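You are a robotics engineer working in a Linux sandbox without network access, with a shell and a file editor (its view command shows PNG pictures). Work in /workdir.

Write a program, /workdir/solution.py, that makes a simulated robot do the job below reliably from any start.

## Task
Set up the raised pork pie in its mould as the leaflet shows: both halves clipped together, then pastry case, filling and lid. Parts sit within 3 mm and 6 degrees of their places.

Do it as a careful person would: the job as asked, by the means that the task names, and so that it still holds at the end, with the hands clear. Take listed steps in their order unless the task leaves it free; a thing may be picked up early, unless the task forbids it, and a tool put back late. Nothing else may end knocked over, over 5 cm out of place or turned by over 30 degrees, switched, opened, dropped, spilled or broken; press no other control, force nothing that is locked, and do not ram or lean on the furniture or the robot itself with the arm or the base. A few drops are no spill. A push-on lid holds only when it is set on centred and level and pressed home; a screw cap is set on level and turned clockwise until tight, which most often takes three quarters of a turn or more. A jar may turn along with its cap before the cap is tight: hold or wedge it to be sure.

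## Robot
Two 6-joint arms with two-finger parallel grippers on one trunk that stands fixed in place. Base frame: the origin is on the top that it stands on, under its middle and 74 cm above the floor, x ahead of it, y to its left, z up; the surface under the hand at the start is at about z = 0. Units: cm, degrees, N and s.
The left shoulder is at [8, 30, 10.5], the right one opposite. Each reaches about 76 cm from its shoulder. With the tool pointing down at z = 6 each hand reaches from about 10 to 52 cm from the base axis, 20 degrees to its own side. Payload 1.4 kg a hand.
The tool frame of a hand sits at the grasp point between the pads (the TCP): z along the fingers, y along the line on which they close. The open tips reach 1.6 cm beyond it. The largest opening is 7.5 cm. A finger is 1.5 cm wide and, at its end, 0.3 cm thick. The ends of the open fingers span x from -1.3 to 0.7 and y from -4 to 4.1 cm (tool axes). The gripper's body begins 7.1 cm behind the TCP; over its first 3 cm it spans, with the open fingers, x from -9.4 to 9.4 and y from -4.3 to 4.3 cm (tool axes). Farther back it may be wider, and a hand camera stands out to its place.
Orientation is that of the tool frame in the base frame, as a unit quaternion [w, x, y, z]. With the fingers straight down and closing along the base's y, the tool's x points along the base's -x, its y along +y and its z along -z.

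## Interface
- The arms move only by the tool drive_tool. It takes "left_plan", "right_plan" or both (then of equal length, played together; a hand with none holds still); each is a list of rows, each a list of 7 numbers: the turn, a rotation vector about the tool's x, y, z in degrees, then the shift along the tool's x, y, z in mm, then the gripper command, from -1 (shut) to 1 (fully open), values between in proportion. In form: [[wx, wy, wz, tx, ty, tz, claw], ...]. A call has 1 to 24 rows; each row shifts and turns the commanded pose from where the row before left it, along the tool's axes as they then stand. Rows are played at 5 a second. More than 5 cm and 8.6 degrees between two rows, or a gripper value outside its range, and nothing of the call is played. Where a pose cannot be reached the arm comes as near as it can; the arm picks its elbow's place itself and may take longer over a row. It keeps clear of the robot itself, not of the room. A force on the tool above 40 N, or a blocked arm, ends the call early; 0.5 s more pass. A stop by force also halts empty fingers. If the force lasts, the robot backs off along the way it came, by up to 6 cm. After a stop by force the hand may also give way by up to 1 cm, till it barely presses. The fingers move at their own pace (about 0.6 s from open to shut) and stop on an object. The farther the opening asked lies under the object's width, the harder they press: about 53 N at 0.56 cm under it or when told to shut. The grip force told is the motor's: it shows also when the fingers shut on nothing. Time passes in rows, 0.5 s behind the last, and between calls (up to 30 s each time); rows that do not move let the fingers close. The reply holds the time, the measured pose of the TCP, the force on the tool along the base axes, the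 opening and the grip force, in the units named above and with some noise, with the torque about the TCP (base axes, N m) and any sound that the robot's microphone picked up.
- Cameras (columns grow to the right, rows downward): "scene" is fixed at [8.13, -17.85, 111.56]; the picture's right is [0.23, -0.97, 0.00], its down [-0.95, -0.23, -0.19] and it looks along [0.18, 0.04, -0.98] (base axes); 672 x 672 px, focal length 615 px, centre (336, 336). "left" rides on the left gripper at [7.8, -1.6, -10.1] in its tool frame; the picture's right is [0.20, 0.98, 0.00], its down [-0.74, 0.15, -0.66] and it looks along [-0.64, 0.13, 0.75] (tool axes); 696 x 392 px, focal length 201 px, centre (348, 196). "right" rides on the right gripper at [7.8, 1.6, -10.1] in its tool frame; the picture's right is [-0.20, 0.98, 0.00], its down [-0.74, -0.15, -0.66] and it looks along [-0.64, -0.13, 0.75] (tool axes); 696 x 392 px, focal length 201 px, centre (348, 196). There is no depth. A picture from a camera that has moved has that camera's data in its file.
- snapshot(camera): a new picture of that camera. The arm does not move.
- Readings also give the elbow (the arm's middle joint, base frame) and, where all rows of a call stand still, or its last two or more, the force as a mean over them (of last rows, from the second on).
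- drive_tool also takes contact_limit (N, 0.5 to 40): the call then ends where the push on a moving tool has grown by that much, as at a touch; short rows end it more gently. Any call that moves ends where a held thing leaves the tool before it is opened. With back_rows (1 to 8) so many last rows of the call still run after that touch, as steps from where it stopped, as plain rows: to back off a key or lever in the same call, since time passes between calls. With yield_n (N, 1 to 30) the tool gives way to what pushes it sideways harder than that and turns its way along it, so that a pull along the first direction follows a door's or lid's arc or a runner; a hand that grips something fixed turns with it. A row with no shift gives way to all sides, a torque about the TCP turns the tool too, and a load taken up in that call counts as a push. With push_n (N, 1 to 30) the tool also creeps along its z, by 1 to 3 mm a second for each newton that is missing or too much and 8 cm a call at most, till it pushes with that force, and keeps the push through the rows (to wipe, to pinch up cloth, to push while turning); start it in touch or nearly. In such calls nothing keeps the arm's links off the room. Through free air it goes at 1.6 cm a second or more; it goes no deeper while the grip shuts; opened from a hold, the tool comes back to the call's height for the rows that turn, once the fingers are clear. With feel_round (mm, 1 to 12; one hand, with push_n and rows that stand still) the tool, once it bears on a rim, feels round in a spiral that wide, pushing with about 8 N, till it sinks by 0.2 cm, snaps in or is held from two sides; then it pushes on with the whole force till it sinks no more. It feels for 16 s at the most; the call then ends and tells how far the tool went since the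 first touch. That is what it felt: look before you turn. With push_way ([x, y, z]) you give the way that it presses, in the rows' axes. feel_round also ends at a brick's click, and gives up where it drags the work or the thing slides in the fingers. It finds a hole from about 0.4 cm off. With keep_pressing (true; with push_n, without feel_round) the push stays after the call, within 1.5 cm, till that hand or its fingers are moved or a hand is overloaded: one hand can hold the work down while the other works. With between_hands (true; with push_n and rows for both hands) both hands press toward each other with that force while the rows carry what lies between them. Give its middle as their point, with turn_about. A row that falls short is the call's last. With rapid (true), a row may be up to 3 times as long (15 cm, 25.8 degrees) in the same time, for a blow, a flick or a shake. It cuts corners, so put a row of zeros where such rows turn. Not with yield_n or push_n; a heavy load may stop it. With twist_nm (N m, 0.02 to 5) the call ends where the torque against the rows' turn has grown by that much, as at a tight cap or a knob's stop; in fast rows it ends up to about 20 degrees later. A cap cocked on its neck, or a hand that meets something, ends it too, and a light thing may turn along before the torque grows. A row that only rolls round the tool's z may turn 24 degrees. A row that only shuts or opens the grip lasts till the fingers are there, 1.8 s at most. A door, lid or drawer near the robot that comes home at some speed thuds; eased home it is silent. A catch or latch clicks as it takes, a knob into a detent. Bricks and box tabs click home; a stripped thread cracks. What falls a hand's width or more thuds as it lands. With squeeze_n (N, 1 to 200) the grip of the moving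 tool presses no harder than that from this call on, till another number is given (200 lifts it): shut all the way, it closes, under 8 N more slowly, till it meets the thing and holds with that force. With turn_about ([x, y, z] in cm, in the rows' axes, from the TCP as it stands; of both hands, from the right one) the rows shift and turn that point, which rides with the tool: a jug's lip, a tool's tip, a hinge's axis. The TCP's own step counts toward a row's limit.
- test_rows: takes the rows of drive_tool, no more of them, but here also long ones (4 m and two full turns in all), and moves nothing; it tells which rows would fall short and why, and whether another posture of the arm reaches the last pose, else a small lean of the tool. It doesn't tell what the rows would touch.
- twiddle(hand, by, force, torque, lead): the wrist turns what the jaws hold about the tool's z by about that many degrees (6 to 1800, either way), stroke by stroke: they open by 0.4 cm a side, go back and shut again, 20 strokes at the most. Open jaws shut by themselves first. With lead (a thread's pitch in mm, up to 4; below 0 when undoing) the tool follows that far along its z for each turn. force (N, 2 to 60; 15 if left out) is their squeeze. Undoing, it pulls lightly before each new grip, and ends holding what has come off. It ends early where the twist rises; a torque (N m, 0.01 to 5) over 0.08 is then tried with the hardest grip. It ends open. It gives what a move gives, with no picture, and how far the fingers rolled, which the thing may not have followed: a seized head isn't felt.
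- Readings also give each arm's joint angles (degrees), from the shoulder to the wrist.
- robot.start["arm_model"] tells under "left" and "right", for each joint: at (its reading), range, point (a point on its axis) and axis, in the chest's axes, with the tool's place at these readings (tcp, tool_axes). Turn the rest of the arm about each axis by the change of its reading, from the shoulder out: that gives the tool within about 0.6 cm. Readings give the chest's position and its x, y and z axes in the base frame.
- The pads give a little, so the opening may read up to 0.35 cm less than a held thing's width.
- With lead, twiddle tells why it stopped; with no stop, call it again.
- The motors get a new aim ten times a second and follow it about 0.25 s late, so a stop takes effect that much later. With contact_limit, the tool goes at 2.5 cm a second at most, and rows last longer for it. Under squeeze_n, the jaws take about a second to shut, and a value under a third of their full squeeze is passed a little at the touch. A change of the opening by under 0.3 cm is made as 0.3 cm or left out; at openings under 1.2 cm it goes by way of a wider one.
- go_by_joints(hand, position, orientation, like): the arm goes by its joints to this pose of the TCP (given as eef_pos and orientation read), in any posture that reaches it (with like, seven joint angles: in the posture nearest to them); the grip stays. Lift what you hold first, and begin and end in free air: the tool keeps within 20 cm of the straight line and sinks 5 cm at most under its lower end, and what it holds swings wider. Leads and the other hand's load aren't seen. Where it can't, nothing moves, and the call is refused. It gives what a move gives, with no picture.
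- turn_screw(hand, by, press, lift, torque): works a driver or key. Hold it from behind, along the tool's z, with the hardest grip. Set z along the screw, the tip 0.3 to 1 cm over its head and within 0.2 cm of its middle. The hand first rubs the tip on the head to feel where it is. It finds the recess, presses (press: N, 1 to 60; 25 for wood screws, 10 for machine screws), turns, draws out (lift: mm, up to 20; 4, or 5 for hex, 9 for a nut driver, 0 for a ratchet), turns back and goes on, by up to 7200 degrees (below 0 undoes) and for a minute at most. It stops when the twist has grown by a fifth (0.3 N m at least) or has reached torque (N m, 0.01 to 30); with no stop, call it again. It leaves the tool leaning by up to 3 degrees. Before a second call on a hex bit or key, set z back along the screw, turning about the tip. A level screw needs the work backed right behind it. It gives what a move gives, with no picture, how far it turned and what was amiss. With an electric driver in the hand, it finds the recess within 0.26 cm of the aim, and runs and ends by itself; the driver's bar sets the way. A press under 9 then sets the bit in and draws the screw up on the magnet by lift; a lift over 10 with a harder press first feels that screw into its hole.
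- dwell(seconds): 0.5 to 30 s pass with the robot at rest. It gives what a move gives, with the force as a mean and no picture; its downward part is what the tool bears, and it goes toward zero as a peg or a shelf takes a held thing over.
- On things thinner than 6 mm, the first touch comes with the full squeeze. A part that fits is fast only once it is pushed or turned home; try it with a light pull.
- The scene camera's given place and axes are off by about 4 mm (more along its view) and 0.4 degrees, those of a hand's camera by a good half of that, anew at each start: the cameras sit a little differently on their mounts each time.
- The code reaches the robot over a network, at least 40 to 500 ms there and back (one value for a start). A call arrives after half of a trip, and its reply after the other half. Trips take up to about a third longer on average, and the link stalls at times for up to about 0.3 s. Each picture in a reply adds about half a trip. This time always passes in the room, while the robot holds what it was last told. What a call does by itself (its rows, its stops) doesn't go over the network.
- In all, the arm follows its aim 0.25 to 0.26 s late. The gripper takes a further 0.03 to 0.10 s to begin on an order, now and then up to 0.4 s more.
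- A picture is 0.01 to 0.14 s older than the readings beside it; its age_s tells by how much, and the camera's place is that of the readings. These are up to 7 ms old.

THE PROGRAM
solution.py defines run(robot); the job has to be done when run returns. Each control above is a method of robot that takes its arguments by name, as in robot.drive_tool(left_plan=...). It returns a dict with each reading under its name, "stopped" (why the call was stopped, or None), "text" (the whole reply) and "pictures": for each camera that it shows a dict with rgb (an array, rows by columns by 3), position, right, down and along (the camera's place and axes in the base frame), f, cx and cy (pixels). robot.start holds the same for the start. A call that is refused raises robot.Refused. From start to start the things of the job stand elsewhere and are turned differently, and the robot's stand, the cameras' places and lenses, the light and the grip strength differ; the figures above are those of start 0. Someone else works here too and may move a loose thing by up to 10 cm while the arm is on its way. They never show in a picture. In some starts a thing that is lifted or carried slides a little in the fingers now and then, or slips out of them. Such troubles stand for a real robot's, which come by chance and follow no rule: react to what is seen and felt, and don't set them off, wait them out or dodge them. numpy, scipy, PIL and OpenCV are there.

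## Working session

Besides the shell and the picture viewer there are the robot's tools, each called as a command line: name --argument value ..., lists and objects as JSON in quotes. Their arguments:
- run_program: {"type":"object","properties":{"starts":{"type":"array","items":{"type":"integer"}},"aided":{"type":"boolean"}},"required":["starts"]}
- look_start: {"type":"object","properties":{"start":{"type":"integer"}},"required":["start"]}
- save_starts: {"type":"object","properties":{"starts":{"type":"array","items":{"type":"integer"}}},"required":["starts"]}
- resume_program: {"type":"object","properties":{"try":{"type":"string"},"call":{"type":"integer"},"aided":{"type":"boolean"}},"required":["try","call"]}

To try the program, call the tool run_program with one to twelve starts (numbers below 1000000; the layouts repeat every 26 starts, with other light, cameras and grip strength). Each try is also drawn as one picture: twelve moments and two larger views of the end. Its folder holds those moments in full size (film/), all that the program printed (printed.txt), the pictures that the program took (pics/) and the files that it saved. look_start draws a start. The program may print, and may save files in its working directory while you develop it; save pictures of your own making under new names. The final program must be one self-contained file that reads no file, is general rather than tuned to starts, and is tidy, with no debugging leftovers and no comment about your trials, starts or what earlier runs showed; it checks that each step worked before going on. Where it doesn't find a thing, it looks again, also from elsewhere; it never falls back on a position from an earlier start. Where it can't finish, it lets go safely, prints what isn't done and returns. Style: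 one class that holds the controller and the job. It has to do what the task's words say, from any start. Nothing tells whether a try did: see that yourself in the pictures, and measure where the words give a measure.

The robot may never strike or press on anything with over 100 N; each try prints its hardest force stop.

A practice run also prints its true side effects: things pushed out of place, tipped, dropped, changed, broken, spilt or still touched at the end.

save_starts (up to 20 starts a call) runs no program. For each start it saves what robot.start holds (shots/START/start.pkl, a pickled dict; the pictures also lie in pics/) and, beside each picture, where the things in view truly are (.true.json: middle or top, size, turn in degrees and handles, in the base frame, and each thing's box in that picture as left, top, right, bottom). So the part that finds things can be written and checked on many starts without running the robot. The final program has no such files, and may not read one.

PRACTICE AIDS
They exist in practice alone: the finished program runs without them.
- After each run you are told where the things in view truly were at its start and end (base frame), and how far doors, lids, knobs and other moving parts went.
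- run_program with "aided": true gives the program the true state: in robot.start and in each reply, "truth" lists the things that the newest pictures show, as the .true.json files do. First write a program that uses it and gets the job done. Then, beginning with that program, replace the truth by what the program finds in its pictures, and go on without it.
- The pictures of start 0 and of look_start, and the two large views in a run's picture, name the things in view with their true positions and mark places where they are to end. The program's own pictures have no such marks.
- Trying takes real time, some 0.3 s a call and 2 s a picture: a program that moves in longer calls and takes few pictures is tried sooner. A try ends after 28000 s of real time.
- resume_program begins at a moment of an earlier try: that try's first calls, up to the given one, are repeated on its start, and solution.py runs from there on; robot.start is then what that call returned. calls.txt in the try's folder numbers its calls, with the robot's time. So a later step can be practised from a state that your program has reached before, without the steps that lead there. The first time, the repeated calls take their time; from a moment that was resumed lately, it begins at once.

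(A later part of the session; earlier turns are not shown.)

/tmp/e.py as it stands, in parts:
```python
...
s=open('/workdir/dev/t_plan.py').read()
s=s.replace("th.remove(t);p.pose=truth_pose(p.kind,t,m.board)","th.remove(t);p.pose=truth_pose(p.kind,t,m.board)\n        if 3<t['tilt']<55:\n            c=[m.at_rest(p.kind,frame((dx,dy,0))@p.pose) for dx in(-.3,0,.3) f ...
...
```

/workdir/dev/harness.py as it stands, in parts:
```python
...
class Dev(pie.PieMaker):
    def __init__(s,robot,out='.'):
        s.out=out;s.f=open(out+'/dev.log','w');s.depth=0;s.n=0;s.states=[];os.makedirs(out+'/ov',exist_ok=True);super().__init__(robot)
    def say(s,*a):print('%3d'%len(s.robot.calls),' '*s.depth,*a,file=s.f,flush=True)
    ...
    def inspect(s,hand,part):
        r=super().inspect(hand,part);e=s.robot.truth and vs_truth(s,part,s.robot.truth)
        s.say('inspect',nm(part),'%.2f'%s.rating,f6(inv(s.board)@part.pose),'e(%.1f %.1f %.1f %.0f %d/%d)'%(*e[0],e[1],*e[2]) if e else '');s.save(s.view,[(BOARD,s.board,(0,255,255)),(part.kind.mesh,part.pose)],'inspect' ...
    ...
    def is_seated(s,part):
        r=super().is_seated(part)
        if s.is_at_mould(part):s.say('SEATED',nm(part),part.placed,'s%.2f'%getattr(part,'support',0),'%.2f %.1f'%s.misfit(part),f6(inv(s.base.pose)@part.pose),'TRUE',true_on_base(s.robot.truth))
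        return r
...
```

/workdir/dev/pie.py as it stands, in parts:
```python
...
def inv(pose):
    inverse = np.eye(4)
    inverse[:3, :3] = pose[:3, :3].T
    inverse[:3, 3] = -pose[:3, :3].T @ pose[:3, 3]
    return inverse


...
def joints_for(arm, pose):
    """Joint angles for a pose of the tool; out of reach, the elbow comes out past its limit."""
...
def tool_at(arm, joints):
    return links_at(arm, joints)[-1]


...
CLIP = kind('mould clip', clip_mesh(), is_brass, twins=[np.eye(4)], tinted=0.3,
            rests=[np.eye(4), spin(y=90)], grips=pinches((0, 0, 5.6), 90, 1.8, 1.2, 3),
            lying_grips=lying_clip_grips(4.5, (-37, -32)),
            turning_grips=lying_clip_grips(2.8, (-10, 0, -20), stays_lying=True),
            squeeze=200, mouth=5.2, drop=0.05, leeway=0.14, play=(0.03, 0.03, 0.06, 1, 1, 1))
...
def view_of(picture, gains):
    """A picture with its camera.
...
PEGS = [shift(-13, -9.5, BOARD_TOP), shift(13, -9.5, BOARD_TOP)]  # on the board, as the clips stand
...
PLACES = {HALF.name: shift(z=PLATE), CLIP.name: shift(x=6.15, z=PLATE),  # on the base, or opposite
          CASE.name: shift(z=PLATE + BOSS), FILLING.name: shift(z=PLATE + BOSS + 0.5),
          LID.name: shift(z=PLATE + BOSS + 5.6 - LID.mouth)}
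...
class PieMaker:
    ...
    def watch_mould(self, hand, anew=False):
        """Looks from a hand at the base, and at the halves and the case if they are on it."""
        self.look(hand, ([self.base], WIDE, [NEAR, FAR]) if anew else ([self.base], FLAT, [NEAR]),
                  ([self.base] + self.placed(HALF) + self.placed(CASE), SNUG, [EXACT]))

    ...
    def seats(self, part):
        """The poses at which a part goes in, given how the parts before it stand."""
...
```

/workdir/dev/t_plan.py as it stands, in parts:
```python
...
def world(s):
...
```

```bash
cd /workdir && ls runs/029_start7/pics | grep png | tr '\n' ' ' | sed 's/\.png//g' | cut -c1-3000; echo; ls runs/029_start11/pics | grep png | tr '\n' ' ' | sed 's/\.png//g' | cut -c1-2000; cat runs/029_start11/pics/$(ls runs/029_start11/pics | grep json | tail -1) | head -30; cat tools/mont.py; sed -n '150,330p' runs/029_start7/calls.txt | awk '{printf "%s:%s%s ", $1, $2, substr($4,1,1)}'
```

```text
000_left 000_right 000_scene 001_scene 008_scene 009_scene 015_left 017_left 020_left 021_left 025_left 030_left 032_left 035_left 037_left 043_left 045_left 050_left 054_scene 059_left 062_left 064_left 066_left 070_left 074_left 076_left 079_left 081_left 086_left 088_left 093_left 098_scene 103_right 105_right 107_right 110_right 113_right 118_right 120_right 123_right 125_right 127_right 129_right 131_right 134_right 138_right 143_scene 147_right 150_right 152_right 153_right 156_right 161_right 163_right 170_scene 174_right 177_right 179_right 182_right 185_right 189_right 191_right 194_right 196_right 198_right 201_right 203_right 205_right 209_right 215_scene 218_right 220_right 223_right 224_right 227_right 230_right 232_right 236_right 240_right 244_right 246_right 248_right 250_right 253_right 255_right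 257_right 259_right 261_right 263_right 265_right 273_scene 277_scene 278_right 281_scene 282_right 285_scene 286_right 291_scene 292_left 294_scene 295_left 298_scene 299_left 303_scene 306_scene 307_right 309_scene 310_right 312_scene 313_right 318_scene 319_left 321_scene 322_left 324_scene 325_left 328_scene 331_scene 332_right 334_scene 336_right 340_scene 342_scene 343_right 345_scene 346_right 348_scene 349_right 352_right 357_scene 359_scene 360_right 362_scene 363_right 365_scene 366_right 371_left 374_left 380_scene 383_scene 384_right 386_scene 387_right 389_scene 390_right 392_right 397_scene 400_scene 401_right 403_scene 404_right 406_scene 407_right 411_scene 412_left 414_scene 415_left 417_scene 418_left 421_scene 424_scene 425_right 427_scene 428_right 430_scene 431_right 435_scene 436_left 438_scene 439_left 441_scene 442_left 445_scene 448_scene 449_right 451_scene 452_right 454_scene 455_right 457_right 461_scene 464_scene 465_right 467_scene 468_right 470_scene 471_right 475_scene 476_left 478_scene 479_left 481_scene 482_left 485_scene 488_scene 489_right 491_scene 492_right 494_scene 495_right 499_scene 500_left 502_scene 503_left 505_scene 506_left 511_right 515_scene 518_scene 519_right 521_scene 522_right 524_scene 525_right 529_scene 530_left 532_scene 533_left 535_scene 536_left 539_scene 

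000_left 000_right 000_scene 001_scene 008_scene 009_scene 016_right 018_right 021_right 023_right 027_right 037_scene 043_right 045_right 048_right 053_right 056_right 063_right 065_right 077_scene 080_left 083_left 085_left 086_left 089_left 097_scene 101_left 103_left 105_left 107_left 111_left 114_left 117_left 126_scene 130_right 133_right 135_right 136_right 139_right 143_right 145_right 147_right 151_right 154_right 158_right 162_right 167_scene 171_right 174_right 176_right 177_right 180_right 183_right 185_right 188_right 192_right 194_right 198_right 203_scene 207_right 210_right 212_right 214_right 217_right 220_right 222_right 225_right 227_right 229_right 231_right 233_right 235_right 237_right 239_right 241_right 244_right 246_right 248_right 252_right 257_scene 260_right 262_right 265_right 268_right 271_right 275_right 276_right 
{"position": [27.74, -27.79, 20.27], "right": [-0.9861, 0.1646, 0.0208], "down": [0.0905, 0.4287, 0.899], "along": [0.1391, 0.8884, -0.4376], "f": 201.2, "cx": 348.0, "cy": 196.0, "age_s": 0.09}import sys
from PIL import Image, ImageDraw
out=sys.argv[1];cols=int(sys.argv[2]);sc=float(sys.argv[3]);fs=sys.argv[4:]
ims=[Image.open(f).convert('RGB') for f in fs]
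W=int(max(i.width for i in ims)*sc);H=int(max(i.height for i in ims)*sc)
S=Image.new('RGB',(W*cols,H*((len(ims)+cols-1)//cols)))
for i,(f,im) in enumerate(zip(fs,ims)):
    c=im.resize((int(im.width*sc),int(im.height*sc)),Image.LANCZOS)
    ImageDraw.Draw(c).text((5,5),f.split('/')[-1],fill=(255,255,0),font_size=16)
    S.paste(c,((i%cols)*W,(i//cols)*H))
S.save(out)
150:364.5d 151:364.6s 152:367.0d 153:370.2d 154:370.2s 155:375.8d 156:380.7d 157:380.8s 158:383.4d 159:383.4s 160:386.3d 161:388.9d 162:389.0s 163:391.9d 164:392.0s 165:395.1d 166:395.2s 167:397.7d 168:397.7s 169:400.2d 170:400.3s 171:401.9d 172:402.0s 173:404.5d 174:405.8d 175:409.2d 176:409.3s 177:414.8d 178:420.2d 179:425.5d 180:426.5d 181:426.6s 182:440.3d 183:442.9d 184:442.9s 185:448.4d 186:448.4s 187:451.5d 188:451.5s 189:451.7s 190:455.1d 191:458.3d 192:458.3s 193:464.0d 194:468.6d 195:468.6s 196:471.9d 197:472.0s 198:474.8d 199:477.4d 200:477.4s 201:480.2d 202:482.8d 203:485.4d 204:485.5s 205:488.3d 206:490.8d 207:493.4d 208:493.5s 209:496.3d 210:496.3s 211:499.5d 212:499.6s 213:502.4d 214:502.5s 215:505.4d 216:505.4s 217:508.4d 218:508.5s 219:511.6d 220:511.6s 221:514.1d 222:514.2s 223:516.1d 224:516.2s 225:519.1d 226:519.2s 227:522.1d 228:522.2s 229:528.3d 230:529.4d 231:532.7d 232:538.1d 233:543.5d 234:548.3d 235:548.4s 236:583.8d 237:585.1d 238:585.2s 239:615.3s 240:624.1d 241:624.1s 242:654.2s 243:667.2d 244:667.2s 245:697.3s 246:712.3d 247:716.7d 248:722.0d 249:722.1s 250:752.2s 251:759.7d 252:759.8s 253:789.9s 254:802.4d 255:802.5s 256:832.6s 257:849.7d 258:853.2d 259:853.3s 260:888.7d 261:890.1d 262:890.1s 263:920.2s 264:928.7d 265:928.7s 266:958.8s 267:973.6d 268:973.7s 269:1003.8s 270:1020.1d 271:1024.5d 272:1029.9d 273:1029.9s 274:1060.0s 275:1067.5d 276:1067.6s 277:1097.7s 278:1110.5d 279:1110.5s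 280:1140.6s 281:1156.5d 282:1160.0d 283:1160.1s 284:1195.5d 285:1196.8d 286:1196.9s 287:1227.0s 288:1234.4d 289:1234.4s 290:1268.8d 291:1268.9s 292:1277.7d 293:1283.2d 294:1287.3d 295:1287.4s 296:1322.7d 297:1322.7s 298:1352.8s 299:1360.2d 300:1360.2s 301:1390.3s 302:1400.0d 303:1400.1s 304:1430.2s 305:1439.5d 306:1440.2d 307:1440.3s 308:1452.5d 309:1457.9d 310:1463.5d 311:1467.8d 312:1467.9s 313:1503.1d 314:1503.2s 315:1533.2s 316:1540.9d 317:1540.9s 318:1571.0s 319:1580.4d 320:1580.4s 321:1610.5s 322:1626.4d 323:1630.8d 324:1636.2d 325:1641.3d 326:1641.4s 327:1653.3d 328:1656.0d 329:1656.1s 330:1663.8d 
```

```bash
cd /workdir/runs/029_start7/pics && python3 ../../../tools/mont.py /tmp/m1.png 3 0.9 236_right.png 240_right.png 244_right.png 246_right.png 248_right.png 250_right.png 253_right.png 255_right.png 257_right.png 259_right.png 261_right.png 263_right.png 265_right.png 278_right.png 336_right.png; cd ../../029_start11/pics && python3 ../../../tools/mont.py /tmp/m2.png 3 0.9 183_right.png 185_right.png 188_right.png 192_right.png 194_right.png 198_right.png 220_right.png 229_right.png 237_right.png 244_right.png 248_right.png 252_right.png 262_right.png 271_right.png 276_right.png
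```

```text
(no output)
```

View /tmp/m1.png

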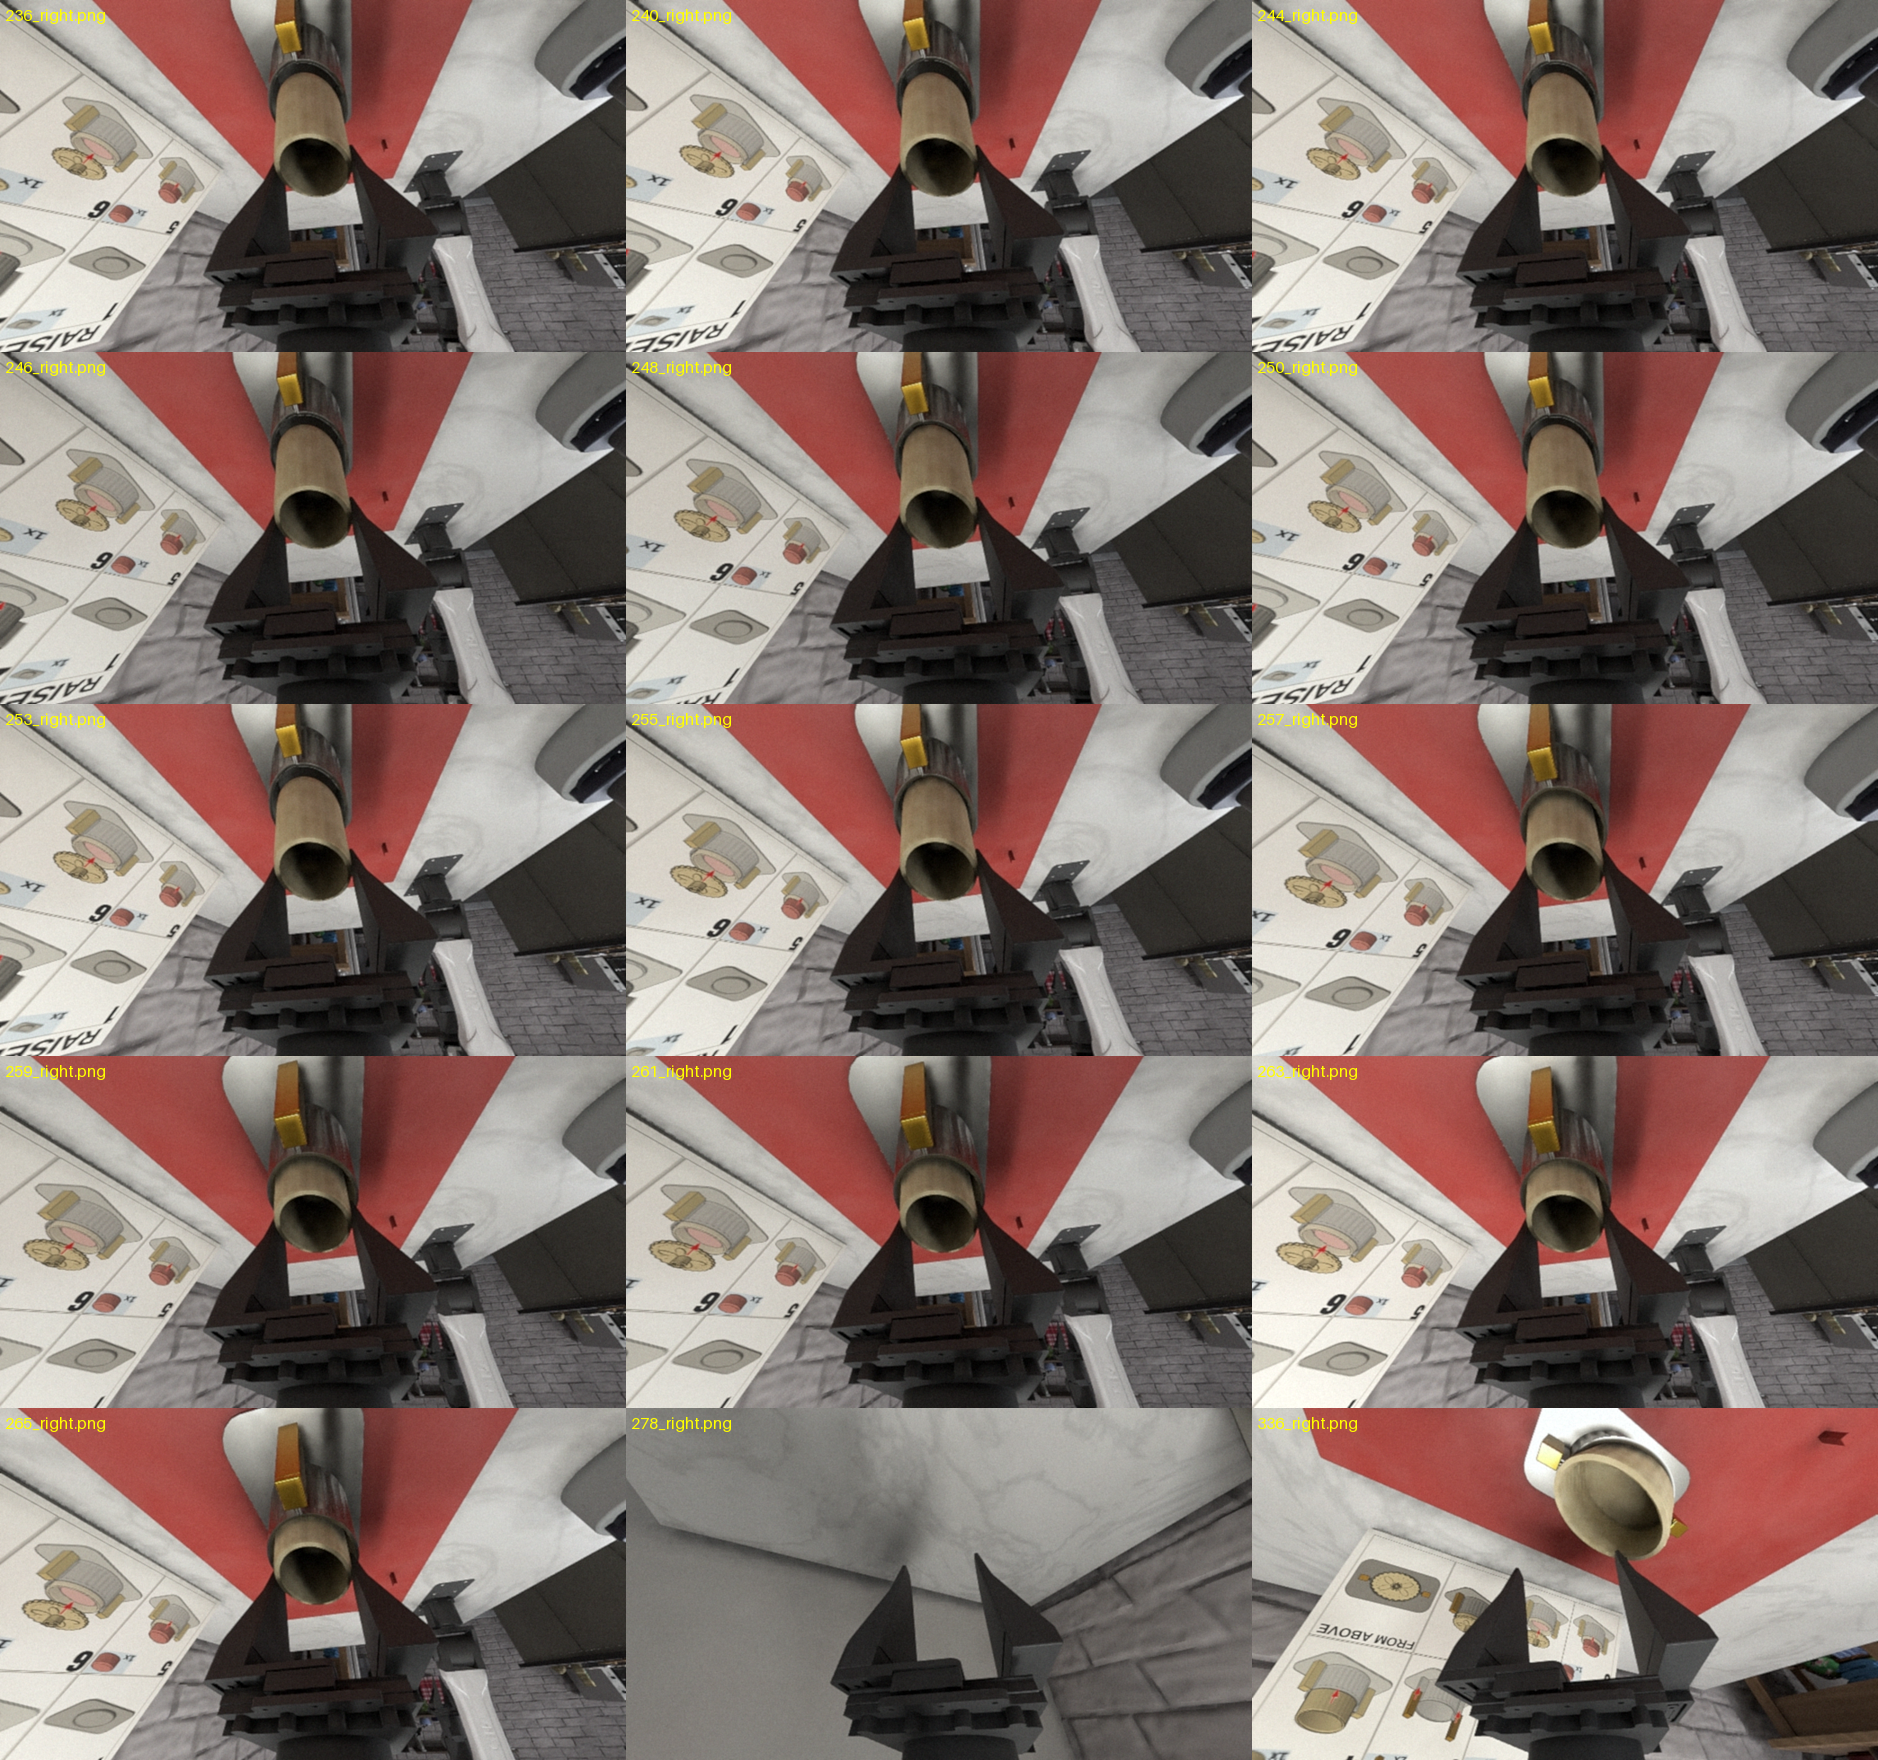

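View /tmp/m2.png

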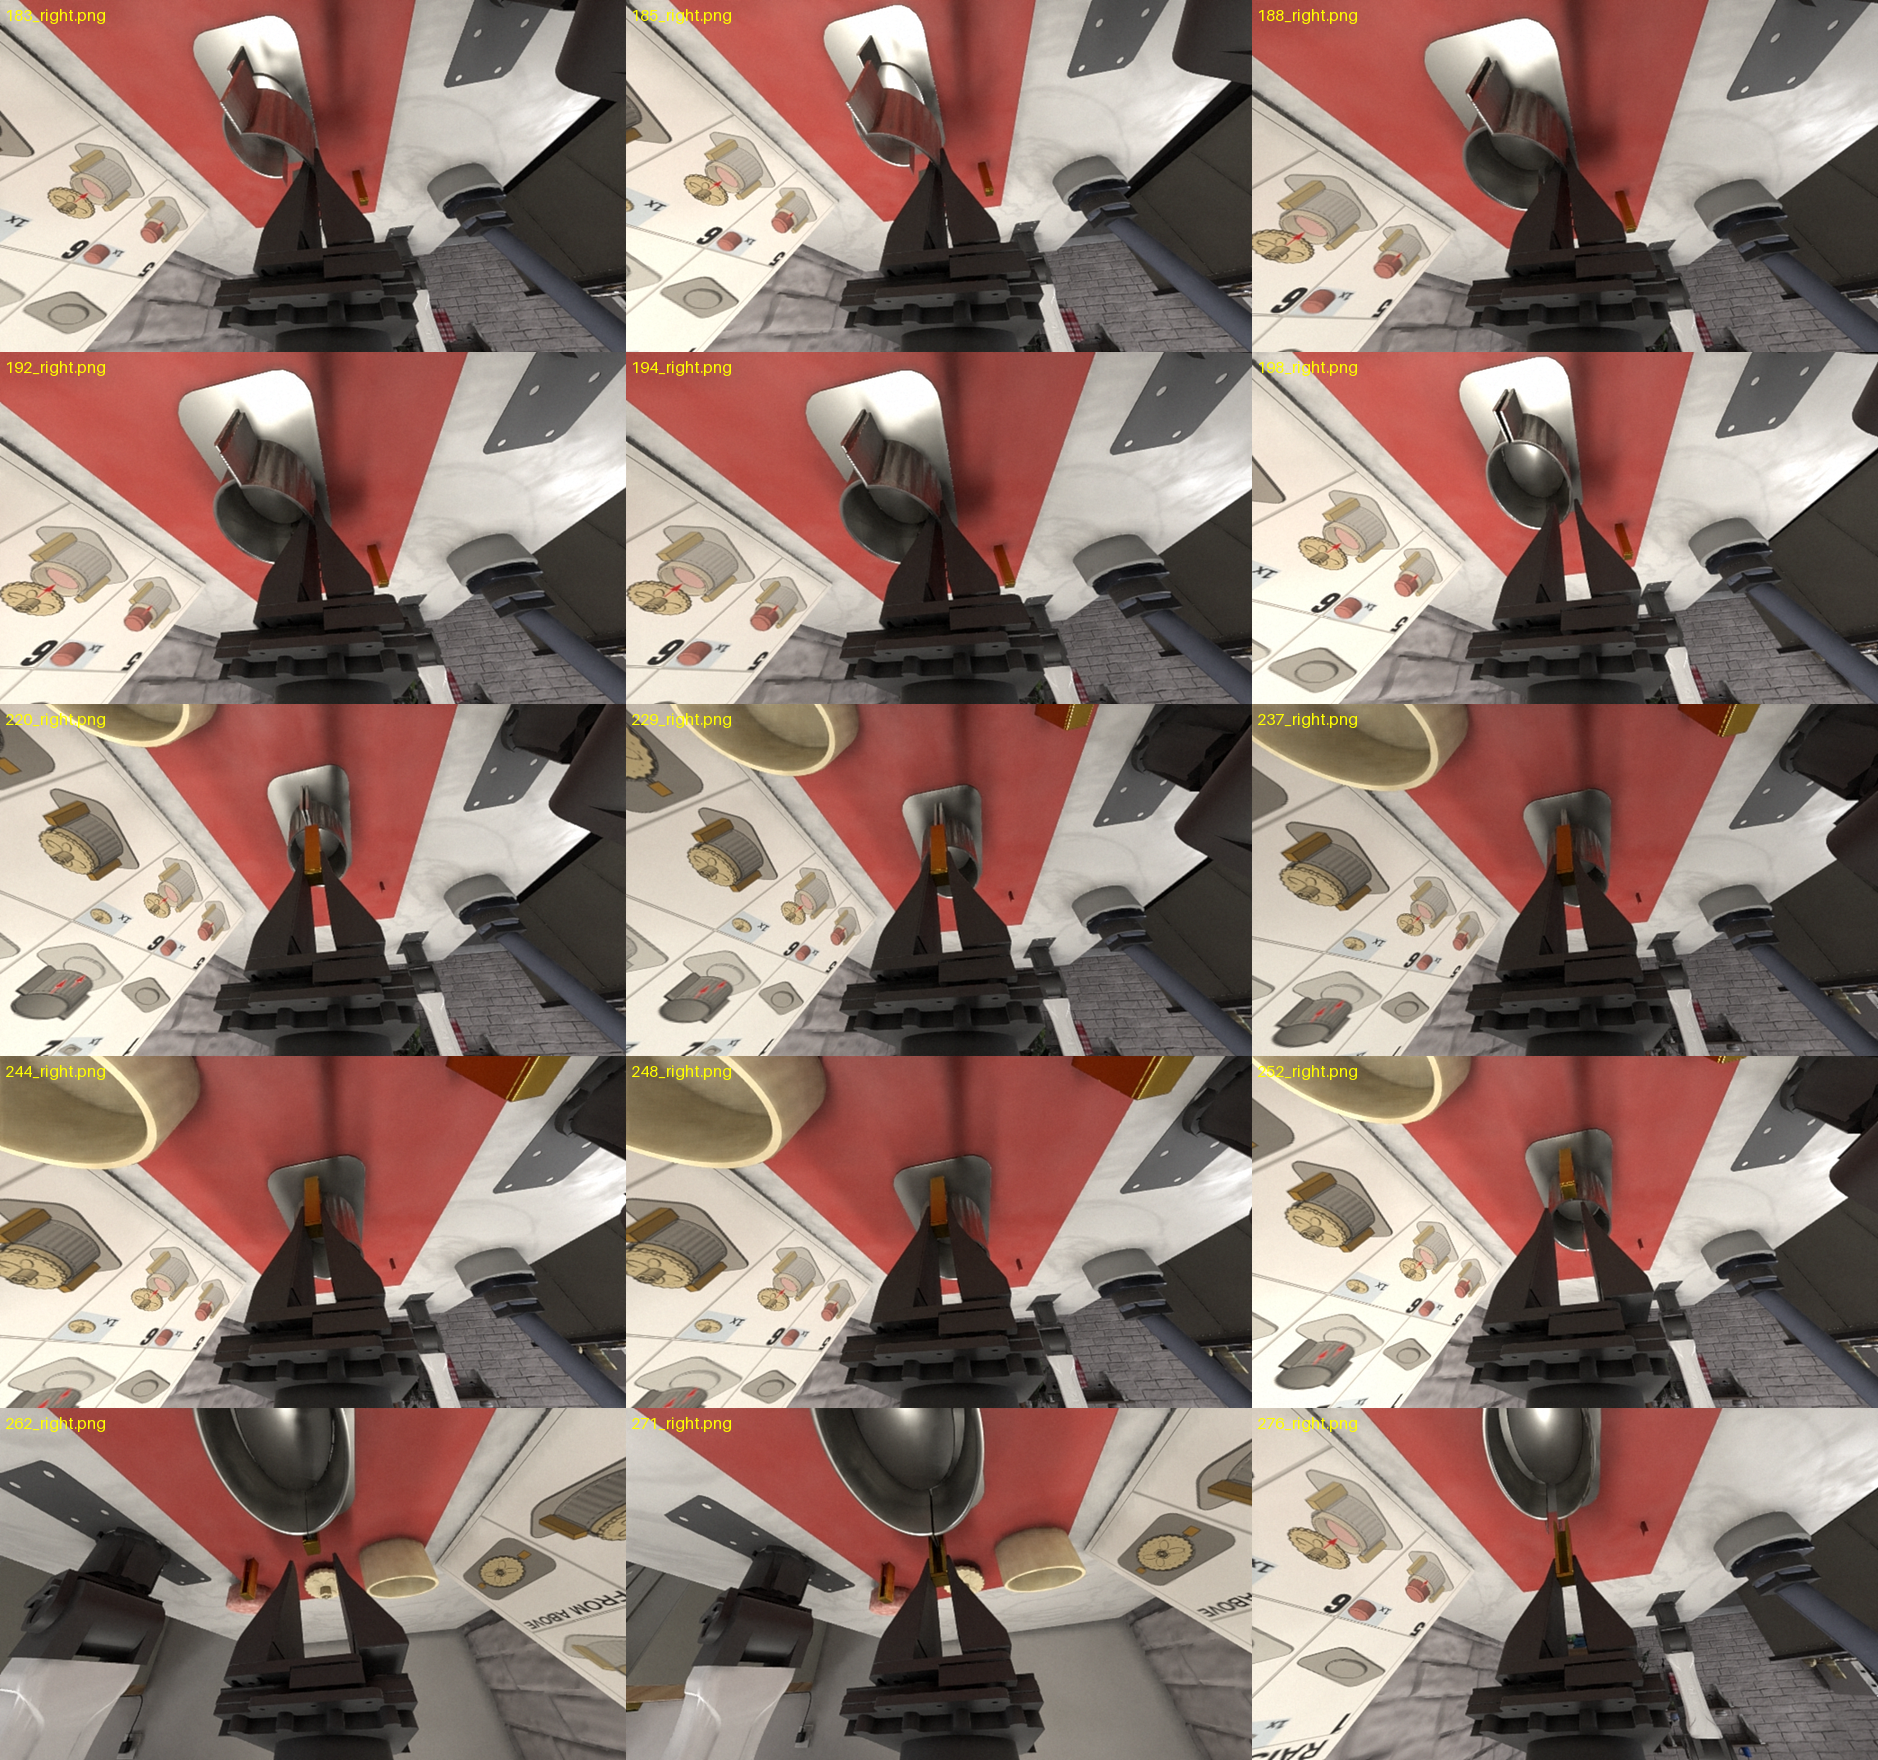

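```bash
cd /workdir && grep -n "SETBACK" runs/02*/dev.log | sed 's/  */ /g; s/runs\///; s/\/dev.log//' | cut -c1-150 | tail -70; cd runs/029_start7/pics && python3 ../../../tools/mont.py /tmp/m1.png 3 0.7 009_scene.png 215_scene.png 273_scene.png ../../029_start11/pics/037_scene.png ../../029_start11/pics/077_scene.png ../../029_start11/pics/257_scene.png
```

```text
023_start21:39: 33 SETBACK there is no clear way
023_start21:42: 34 SETBACK there is no clear way
023_start21:43: 35 SETBACK there is no clear way
023_start21:46: 36 SETBACK there is no clear way
023_start21:48: 37 SETBACK there is no clear way
023_start21:50: 38 SETBACK there is no clear way
023_start21:52: 39 SETBACK there is no clear way
024_start1:7: 11 SETBACK the mould half is not where it was
024_start1:14: 20 SETBACK the mould half is not where it was
024_start1:21: 31 SETBACK the mould half is not where it was
024_start1:28: 41 SETBACK the mould half is not where it was
024_start1:42: 55 SETBACK the mould half cannot be reached
024_start1:55: 71 SETBACK the mould half is not where it was
024_start1:80: 98 SETBACK the mould half is not where it was
024_start1:106:130 SETBACK the mould half is not where it was
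024_start1:134:158 SETBACK the mould half cannot be reached
024_start1:160:188 SETBACK the mould half is not where it was
024_start16:65: 68 SETBACK the mould half is 0.3 cm and 0 degrees off its place
024_start2:149:146 SETBACK the mould clip is 0.4 cm and 1 degrees off its place
024_start2:268:234 SETBACK the pork filling cannot be reached
024_start2:326:259 SETBACK the pork filling is not in sight
024_start2:362:275 SETBACK the pork filling cannot be reached
024_start2:420:300 SETBACK the pork filling is not in sight
024_start2:456:316 SETBACK the pork filling cannot be reached
024_start2:514:341 SETBACK the pork filling is not in sight
024_start2:550:356 SETBACK the pork filling cannot be reached
024_start2:608:381 SETBACK the pork filling is not in sight
024_start2:644:396 SETBACK the pork filling cannot be reached
024_start2:702:421 SETBACK the pork filling is not in sight
026_start1:312:304 SETBACK the pastry lid is 0.3 cm and 1 degrees off its place
026_start1:323:310 SETBACK the pastry lid is not where it was
026_start1:380:333 SETBACK the pastry lid is not in sight
026_start1:437:357 SETBACK the pastry lid is not in sight
026_start1:494:381 SETBACK the pastry lid is not in sight
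026_start1:551:405 SETBACK the pastry lid is not in sight
026_start1:608:429 SETBACK the pastry lid is not in sight
026_start1:665:453 SETBACK the pastry lid is not in sight
026_start1:722:477 SETBACK the pastry lid is not in sight
026_start1:779:501 SETBACK the pastry lid is not in sight
026_start10:35: 37 SETBACK the mould half is 0.3 cm and 1 degrees off its place
026_start10:60: 61 SETBACK a move was stopped: stopped in row 13 (right hand): the held thing left the tool; the commanded pose is now the measured on
026_start10:217:214 SETBACK the mould clip sticks on its way down
026_start10:298:294 SETBACK the mould clip does not go in
026_start10:300:295 SETBACK there is no clear way
026_start10:301:295 SETBACK there is no clear way
026_start10:302:295 SETBACK there is no clear way
026_start10:303:295 SETBACK there is no clear way
026_start10:304:295 SETBACK there is no clear way
026_start10:305:295 SETBACK there is no clear way
026_start10:306:295 SETBACK there is no clear way
026_start10:307:295 SETBACK there is no clear way
026_start10:308:295 SETBACK there is no clear way
026_start10:309:295 SETBACK there is no clear way
026_start10:310:295 SETBACK there is no clear way
026_start2:83: 86 SETBACK a move was stopped: stopped in row 5 (right hand): the held thing left the tool; the commanded pose is now the measured one
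026_start2:175:175 SETBACK the mould clip cannot be lined up
026_start2:311:287 SETBACK the pork filling cannot be reached
026_start2:369:312 SETBACK the pork filling is not in sight
026_start2:415:337 SETBACK a move was stopped: stopped in row 11 (right hand): the held thing left the tool; the commanded pose is now the measured on
026_start3:150:144 SETBACK the mould clip keeps moving
026_start3:162:151 SETBACK the mould clip cannot be reached
026_start3:173:158 SETBACK the mould clip cannot be reached
026_start3:182:165 SETBACK the mould clip is not where it was
026_start3:193:172 SETBACK the mould clip cannot be reached
026_start3:204:179 SETBACK the mould clip cannot be reached
026_start3:215:186 SETBACK the mould clip cannot be reached
026_start3:228:195 SETBACK the mould clip is not where it was
026_start3:239:203 SETBACK the mould clip cannot be reached
026_start3:248:210 SETBACK the mould clip is not where it was
026_start3:285:235 SETBACK the mould clip is not in sight
```

View /tmp/m1.png

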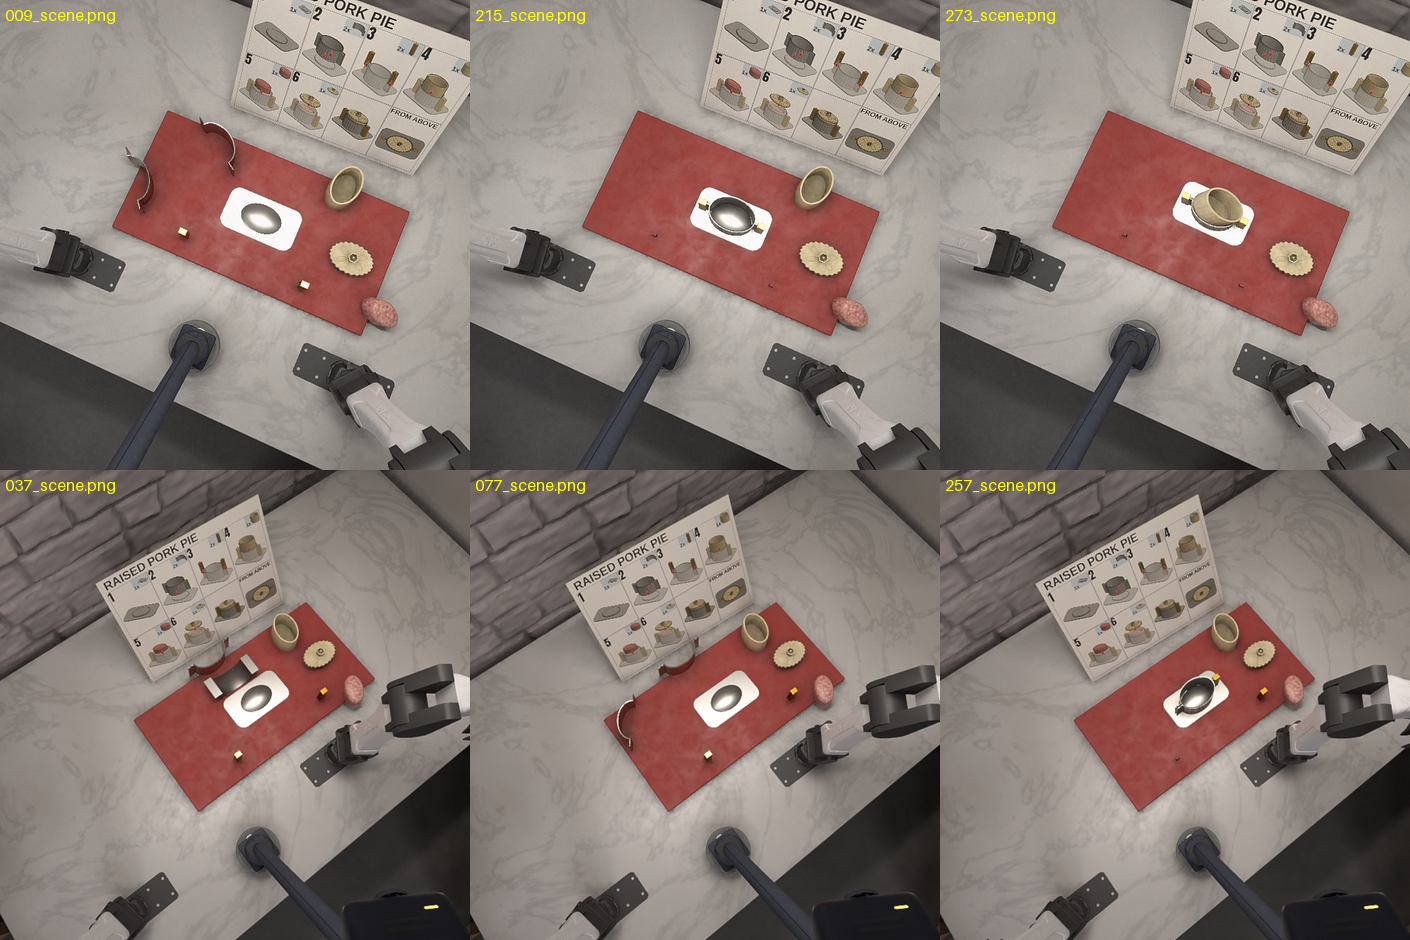

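```bash
cd /workdir/dev && cat dbg.py && cat > bare.py <<'E'
"""analysis of pictures of a run that had no harness"""
from t_plan import *
from PIL import Image
import harness
class PicRobot:
    def __init__(s,st):s.start=st;s.calls=[];s.truth=None;s.last=st
    def snapshot(s,camera):return {'pictures':{camera:s.pic}}
def load(run,name):
    p=json.load(open(f'../runs/{run}/pics/{name}.json'));p['rgb']=np.array(Image.open(f'../runs/{run}/pics/{name}.png').convert('RGB'));return p
def maker(s,out='/tmp/bare'):
    w=world(s);r=PicRobot(w.robot.start);m=harness.Dev(r,out if __import__('os').makedirs(out,exist_ok=True) is None else out)
    m.board=w.board;m.base.pose=w.base.pose
    for a,b in zip(m.parts,w.parts):a.pose=b.pose
    for a,b in zip(m.hands,w.hands):a.pose,a.read=b.pose,b.read
    return m
def at(m,run,name,width):
    h=[h for h in m.hands if h.side in name][0];m.robot.pic=load(run,name);m.robot.calls=[0]*int(name[:3])
    v=view_of(m.robot.pic,m.gains[h.side]);h.read=joints_for(h.arm,v.pose@inv(h.given_mount));h.pose=tool_at(h.arm,h.read+h.offset);h.width=width;return h
E
cat > /tmp/a11.py <<'E'
import sys;sys.path.insert(0,'/workdir/dev')
from bare import *
m=maker(11);R='029_start11'
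for p in m.parts[:2]:p.pose=m.seats(p)[0];p.placed=True
c=m.parts[3];m.parts[2].pose=m.board@PEGS[1]
c.pose=None
for n in (220,222,225,227,229,231,233,235,237,239,241,244,246,248):
    h=at(m,R,f'{n}_right',1.0);m.watch_mould(h,anew=n==220)
c.pose=m.base.pose@PLACES[CLIP.name]
for k in range(2):
    h=at(m,R,'252_right',2.4);m.inspect(h,c);m.is_seated(c)
for n in (260,262,265,268):
    h=at(m,R,f'{n}_right',7.5 if n==260 else 3);m.inspect(h,c);m.is_seated(c);c.placed=False
E
cd /workdir/dev && OMP_NUM_THREADS=1 python3 /tmp/a11.py; cut -c1-200 /tmp/bare/dev.log
```

```text
from pie import *
from PIL import Image
np.set_printoptions(precision=2,suppress=True,linewidth=200)
def draw(v,items,sc=2,box=None,text=''):
    im=cv2.resize(np.clip(v.image,0,255).astype(np.uint8),None,fx=sc,fy=sc,interpolation=cv2.INTER_CUBIC)
    for m,T,*col in items:
        P,D=outline(v,m,T,2.5);P=apply(T,P);P=P[in_sight(v,P,[(a,b) for a,b,*_ in items if b is not T])]
        for q in (pixels_of(v,apply(inv(v.pose),P))+.5)*sc-.5:
            cv2.circle(im,(int(round(q[0]*16)),int(round(q[1]*16))),10 if sc<4 else 18,col[0] if col else (0,255,0),-1,cv2.LINE_AA,4)
    if box is not None: im=np.ascontiguousarray(im[int(box[1]*sc):int(box[3]*sc),int(box[0]*sc):int(box[2]*sc)])
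    if text:cv2.putText(im,text,(4,18),0,.6,(0,0,0),4);cv2.putText(im,text,(4,18),0,.6,(255,255,0),1)
    return im
def sheet(ims,cols,out):
    H=max(i.shape[0] for i in ims);W=max(i.shape[1] for i in ims)
    S=np.zeros((H*((len(ims)+cols-1)//cols),W*cols,3),np.uint8)
    for k,i in enumerate(ims):S[k//cols*H:k//cols*H+i.shape[0],k%cols*W:k%cols*W+i.shape[1]]=i
    Image.fromarray(S).save(out)
def vs_truth(m,part,things,rel=True):
    """position error (cm, board-relative), yaw error, (tilt, true tilt)"""
    b=[t for t in things if 'board' in t['name']]
    A=frame((*b[0]['centre'][:2],0),(0,0,b[0]['yaw']))@inv(m.board) if b else np.eye(4)
    b=[t for t in things if 'base' in t['name']]
    if rel and b and part.kind is not BASE and m.base.pose is not None and norm((part.pose-m.base.pose)[:2,3])<9:
        A=frame((*b[0]['centre'][:2],1.5),(0,0,b[0]['yaw']))@inv(m.base.pose)
    P=A@part.pose;mid=part.kind.mesh.middle.copy()
    if part.kind is LID:mid[2]=1.4
    c=apply(P,mid);ts=[t for t in things if t['name']==part.kind.name]
    if not ts:return None
    t=min(ts,key=lambda t:norm(c-t['centre']));per=360 if part.kind in(HALF,CLIP) and t['tilt']<60 else 180
    return c-t['centre'],(heading(P)-t['yaw']+per/2)%per-per/2,(round(tilt(P)),t['tilt'])
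def true_on_base(T):
    b=[t for t in T or [] if t['name']=='mould base']
    if not b:return ''
    B=inv(frame((*b[0]['centre'][:2],1.5),(0,0,b[0]['yaw'])));out=[]
    for t in T:
        n=t['name'].split()[1];c=apply(B,t['centre'])
        if n in('base','prep') or abs(c[0])>8 or abs(c[1])>4.5:continue
        want={'half':(0,1.65,2.9),'clip':(6.15,0,3.1),'case':(0,0,3.5),'filling':(0,0,3.25),'lid':(0,0,7.0)}[n]
        d=c-np.array(want)*(np.sign(c[0]) or 1,np.sign(c[1]) or 1,1)
        out.append('%s(%.2g %.2g %.1f %d/%d)'%(n[:3],*d.round(2)+0.,(t['yaw']-b[0]['yaw']+90)%180-90,t['tilt']))
    return ' '.join(out)
220  look r fix 0.62 brd 0.87 base 0.78/0.8[-0.16 -0.08 -0.1] base 0.78/0.8[-0.16 -0.08 -0.1] half 0.42/0.6[0.01 0.03 0.3] half 0.42/0.8[-0.01 -0.01 -179.6]
222  look r fix 0.11 brd 0.88 base 0.80/0.8[-0.15 -0.06 -0.1] base 0.80/0.8[-0.15 -0.06 -0.1] half 0.43/0.6[0.03 0.04 0.4] half 0.41/0.8[-0.00 -0.01 -179.4]
225  look r fix 0.07 brd 0.89 base 0.76/0.8[-0.13 -0.06 -0.3] base 0.76/0.8[-0.13 -0.06 -0.3] half 0.38/0.5[0.05 0.05 0.6] half 0.44/0.8[0.00 -0.05 -179.4]
227  look r fix 0.13 brd 0.89 base 0.76/0.8[-0.16 -0.06 -0.2] base 0.76/0.8[-0.16 -0.06 -0.2] half 0.31/0.5[0.06 0.06 0.7] half 0.38/0.8[0.00 -0.07 -179.3]
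229  look r fix 0.07 brd 0.89 base 0.76/0.8[-0.15 -0.05 -0.1] base 0.76/0.8[-0.15 -0.05 -0.1] half 0.29/0.5[0.07 0.07 0.8] half 0.45/0.8[0.00 -0.09 -179.2]
231  look r fix 0.07 brd 0.88 base 0.76/0.8[-0.13 -0.05 0.0] base 0.76/0.8[-0.13 -0.05 0.0] half 0.35/0.6[0.09 0.07 0.6] half 0.45/0.8[0.01 -0.09 -179.2]
233  look r fix 0.02 brd 0.88 base 0.76/0.8[-0.14 -0.04 -0.1] base 0.76/0.8[-0.14 -0.04 -0.1] half 0.38/0.6[0.10 0.08 0.6] half 0.46/0.8[0.03 -0.09 -179.2]
235  look r fix 0.13 brd 0.88 base 0.75/0.7[-0.09 -0.05 -0.2] base 0.75/0.7[-0.09 -0.05 -0.2] half 0.37/0.5[0.10 0.06 0.7] half 0.38/0.8[0.04 -0.09 -179.0]
237  look r fix 0.10 brd 0.87 base 0.71/0.8[-0.11 -0.07 -0.1] base 0.71/0.8[-0.11 -0.07 -0.1] half 0.29/0.4[0.11 0.09 1.1] half 0.40/0.7[0.02 -0.07 -178.6]
239  look r fix 0.07 brd 0.90 base 0.73/0.7[-0.14 -0.08 -0.1] base 0.73/0.7[-0.14 -0.08 -0.1] half 0.22/0.4[0.11 0.09 1.1] half 0.43/0.6[0.01 -0.05 -178.2]
241  look r fix 0.04 brd 0.89 base 0.69/0.7[-0.15 -0.08 0.0] base 0.69/0.7[-0.15 -0.08 0.0] half 0.10/0.3[0.11 0.09 1.1] half 0.34/0.5[0.02 -0.05 -178.2]
244  look r fix 0.08 brd 0.89 base 0.70/0.7[-0.14 -0.05 -0.1] base 0.70/0.7[-0.14 -0.05 -0.1] half 0.13/0.4[0.11 0.09 1.1] half 0.26/0.6[0.02 -0.09 -178.2]
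246  look r fix 0.06 brd 0.90 base 0.69/0.7[-0.17 -0.01 -0.1] base 0.69/0.7[-0.17 -0.01 -0.1] half 0.12/0.4[0.11 0.09 1.1] half 0.30/0.6[0.00 -0.13 -178.3]
248  look r fix 0.04 brd 0.90 base 0.69/0.7[-0.17 0.01 -0.1] base 0.69/0.7[-0.17 0.01 -0.1] half 0.12/0.4[0.11 0.09 1.1] half 0.34/0.5[-0.02 -0.15 -178.3]
252  look r fix 0.07 brd 0.89 base 0.73/0.7[-0.11 0.01 0.1]
252  inspect clip 0.70 [5.86 0.22 1.80|0.0 0.0 -0.5] 
252  SEATED clip False s0.60 0.27 0.6 [5.97 0.20 0.30|-0.0 0.0 -0.6] TRUE 
252  look r fix 0.03 brd 0.89 base 0.73/0.7[-0.08 0.01 0.1]
252  inspect clip 0.70 [5.89 0.23 1.80|0.0 0.0 -0.9] 
252  SEATED clip False s0.60 0.28 1.0 [5.97 0.21 0.30|-0.0 0.0 -1.0] TRUE 
260  look r fix 0.18 brd 0.82 base 0.65/0.4[-0.02 -0.03 -0.3]
260  inspect clip 0.57 [5.90 0.18 1.80|0.0 0.0 -0.9] 
260  SEATED clip False s0.47 0.33 0.6 [5.92 0.24 0.30|-0.0 0.0 -0.6] TRUE 
262  look r fix 0.09 brd 0.85 base 0.79/0.2[-0.03 -0.04 -0.1]
262  inspect clip 0.61 [5.87 0.18 1.80|-0.0 0.0 -0.1] 
262  SEATED clip False s0.51 0.34 0.0 [5.90 0.23 0.30|-0.0 0.0 -0.0] TRUE 
265  look r fix 0.08 brd 0.86 base 0.71/0.2[-0.01 -0.06 0.2]
265  inspect clip 0.60 [6.00 0.15 1.80|0.0 -0.0 0.7] 
265  SEATED clip True s0.50 0.23 0.5 [6.01 0.18 0.30|-0.0 0.0 0.5] TRUE 
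268  look r fix 0.11 brd 0.88 base 0.77/0.2[0.02 -0.07 0.0]
268  inspect clip 0.62 [6.00 0.12 1.80|0.0 -0.0 -0.6] 
268  SEATED clip True s0.52 0.25 0.7 [5.98 0.19 0.30|-0.0 -0.0 -0.7] TRUE 
```

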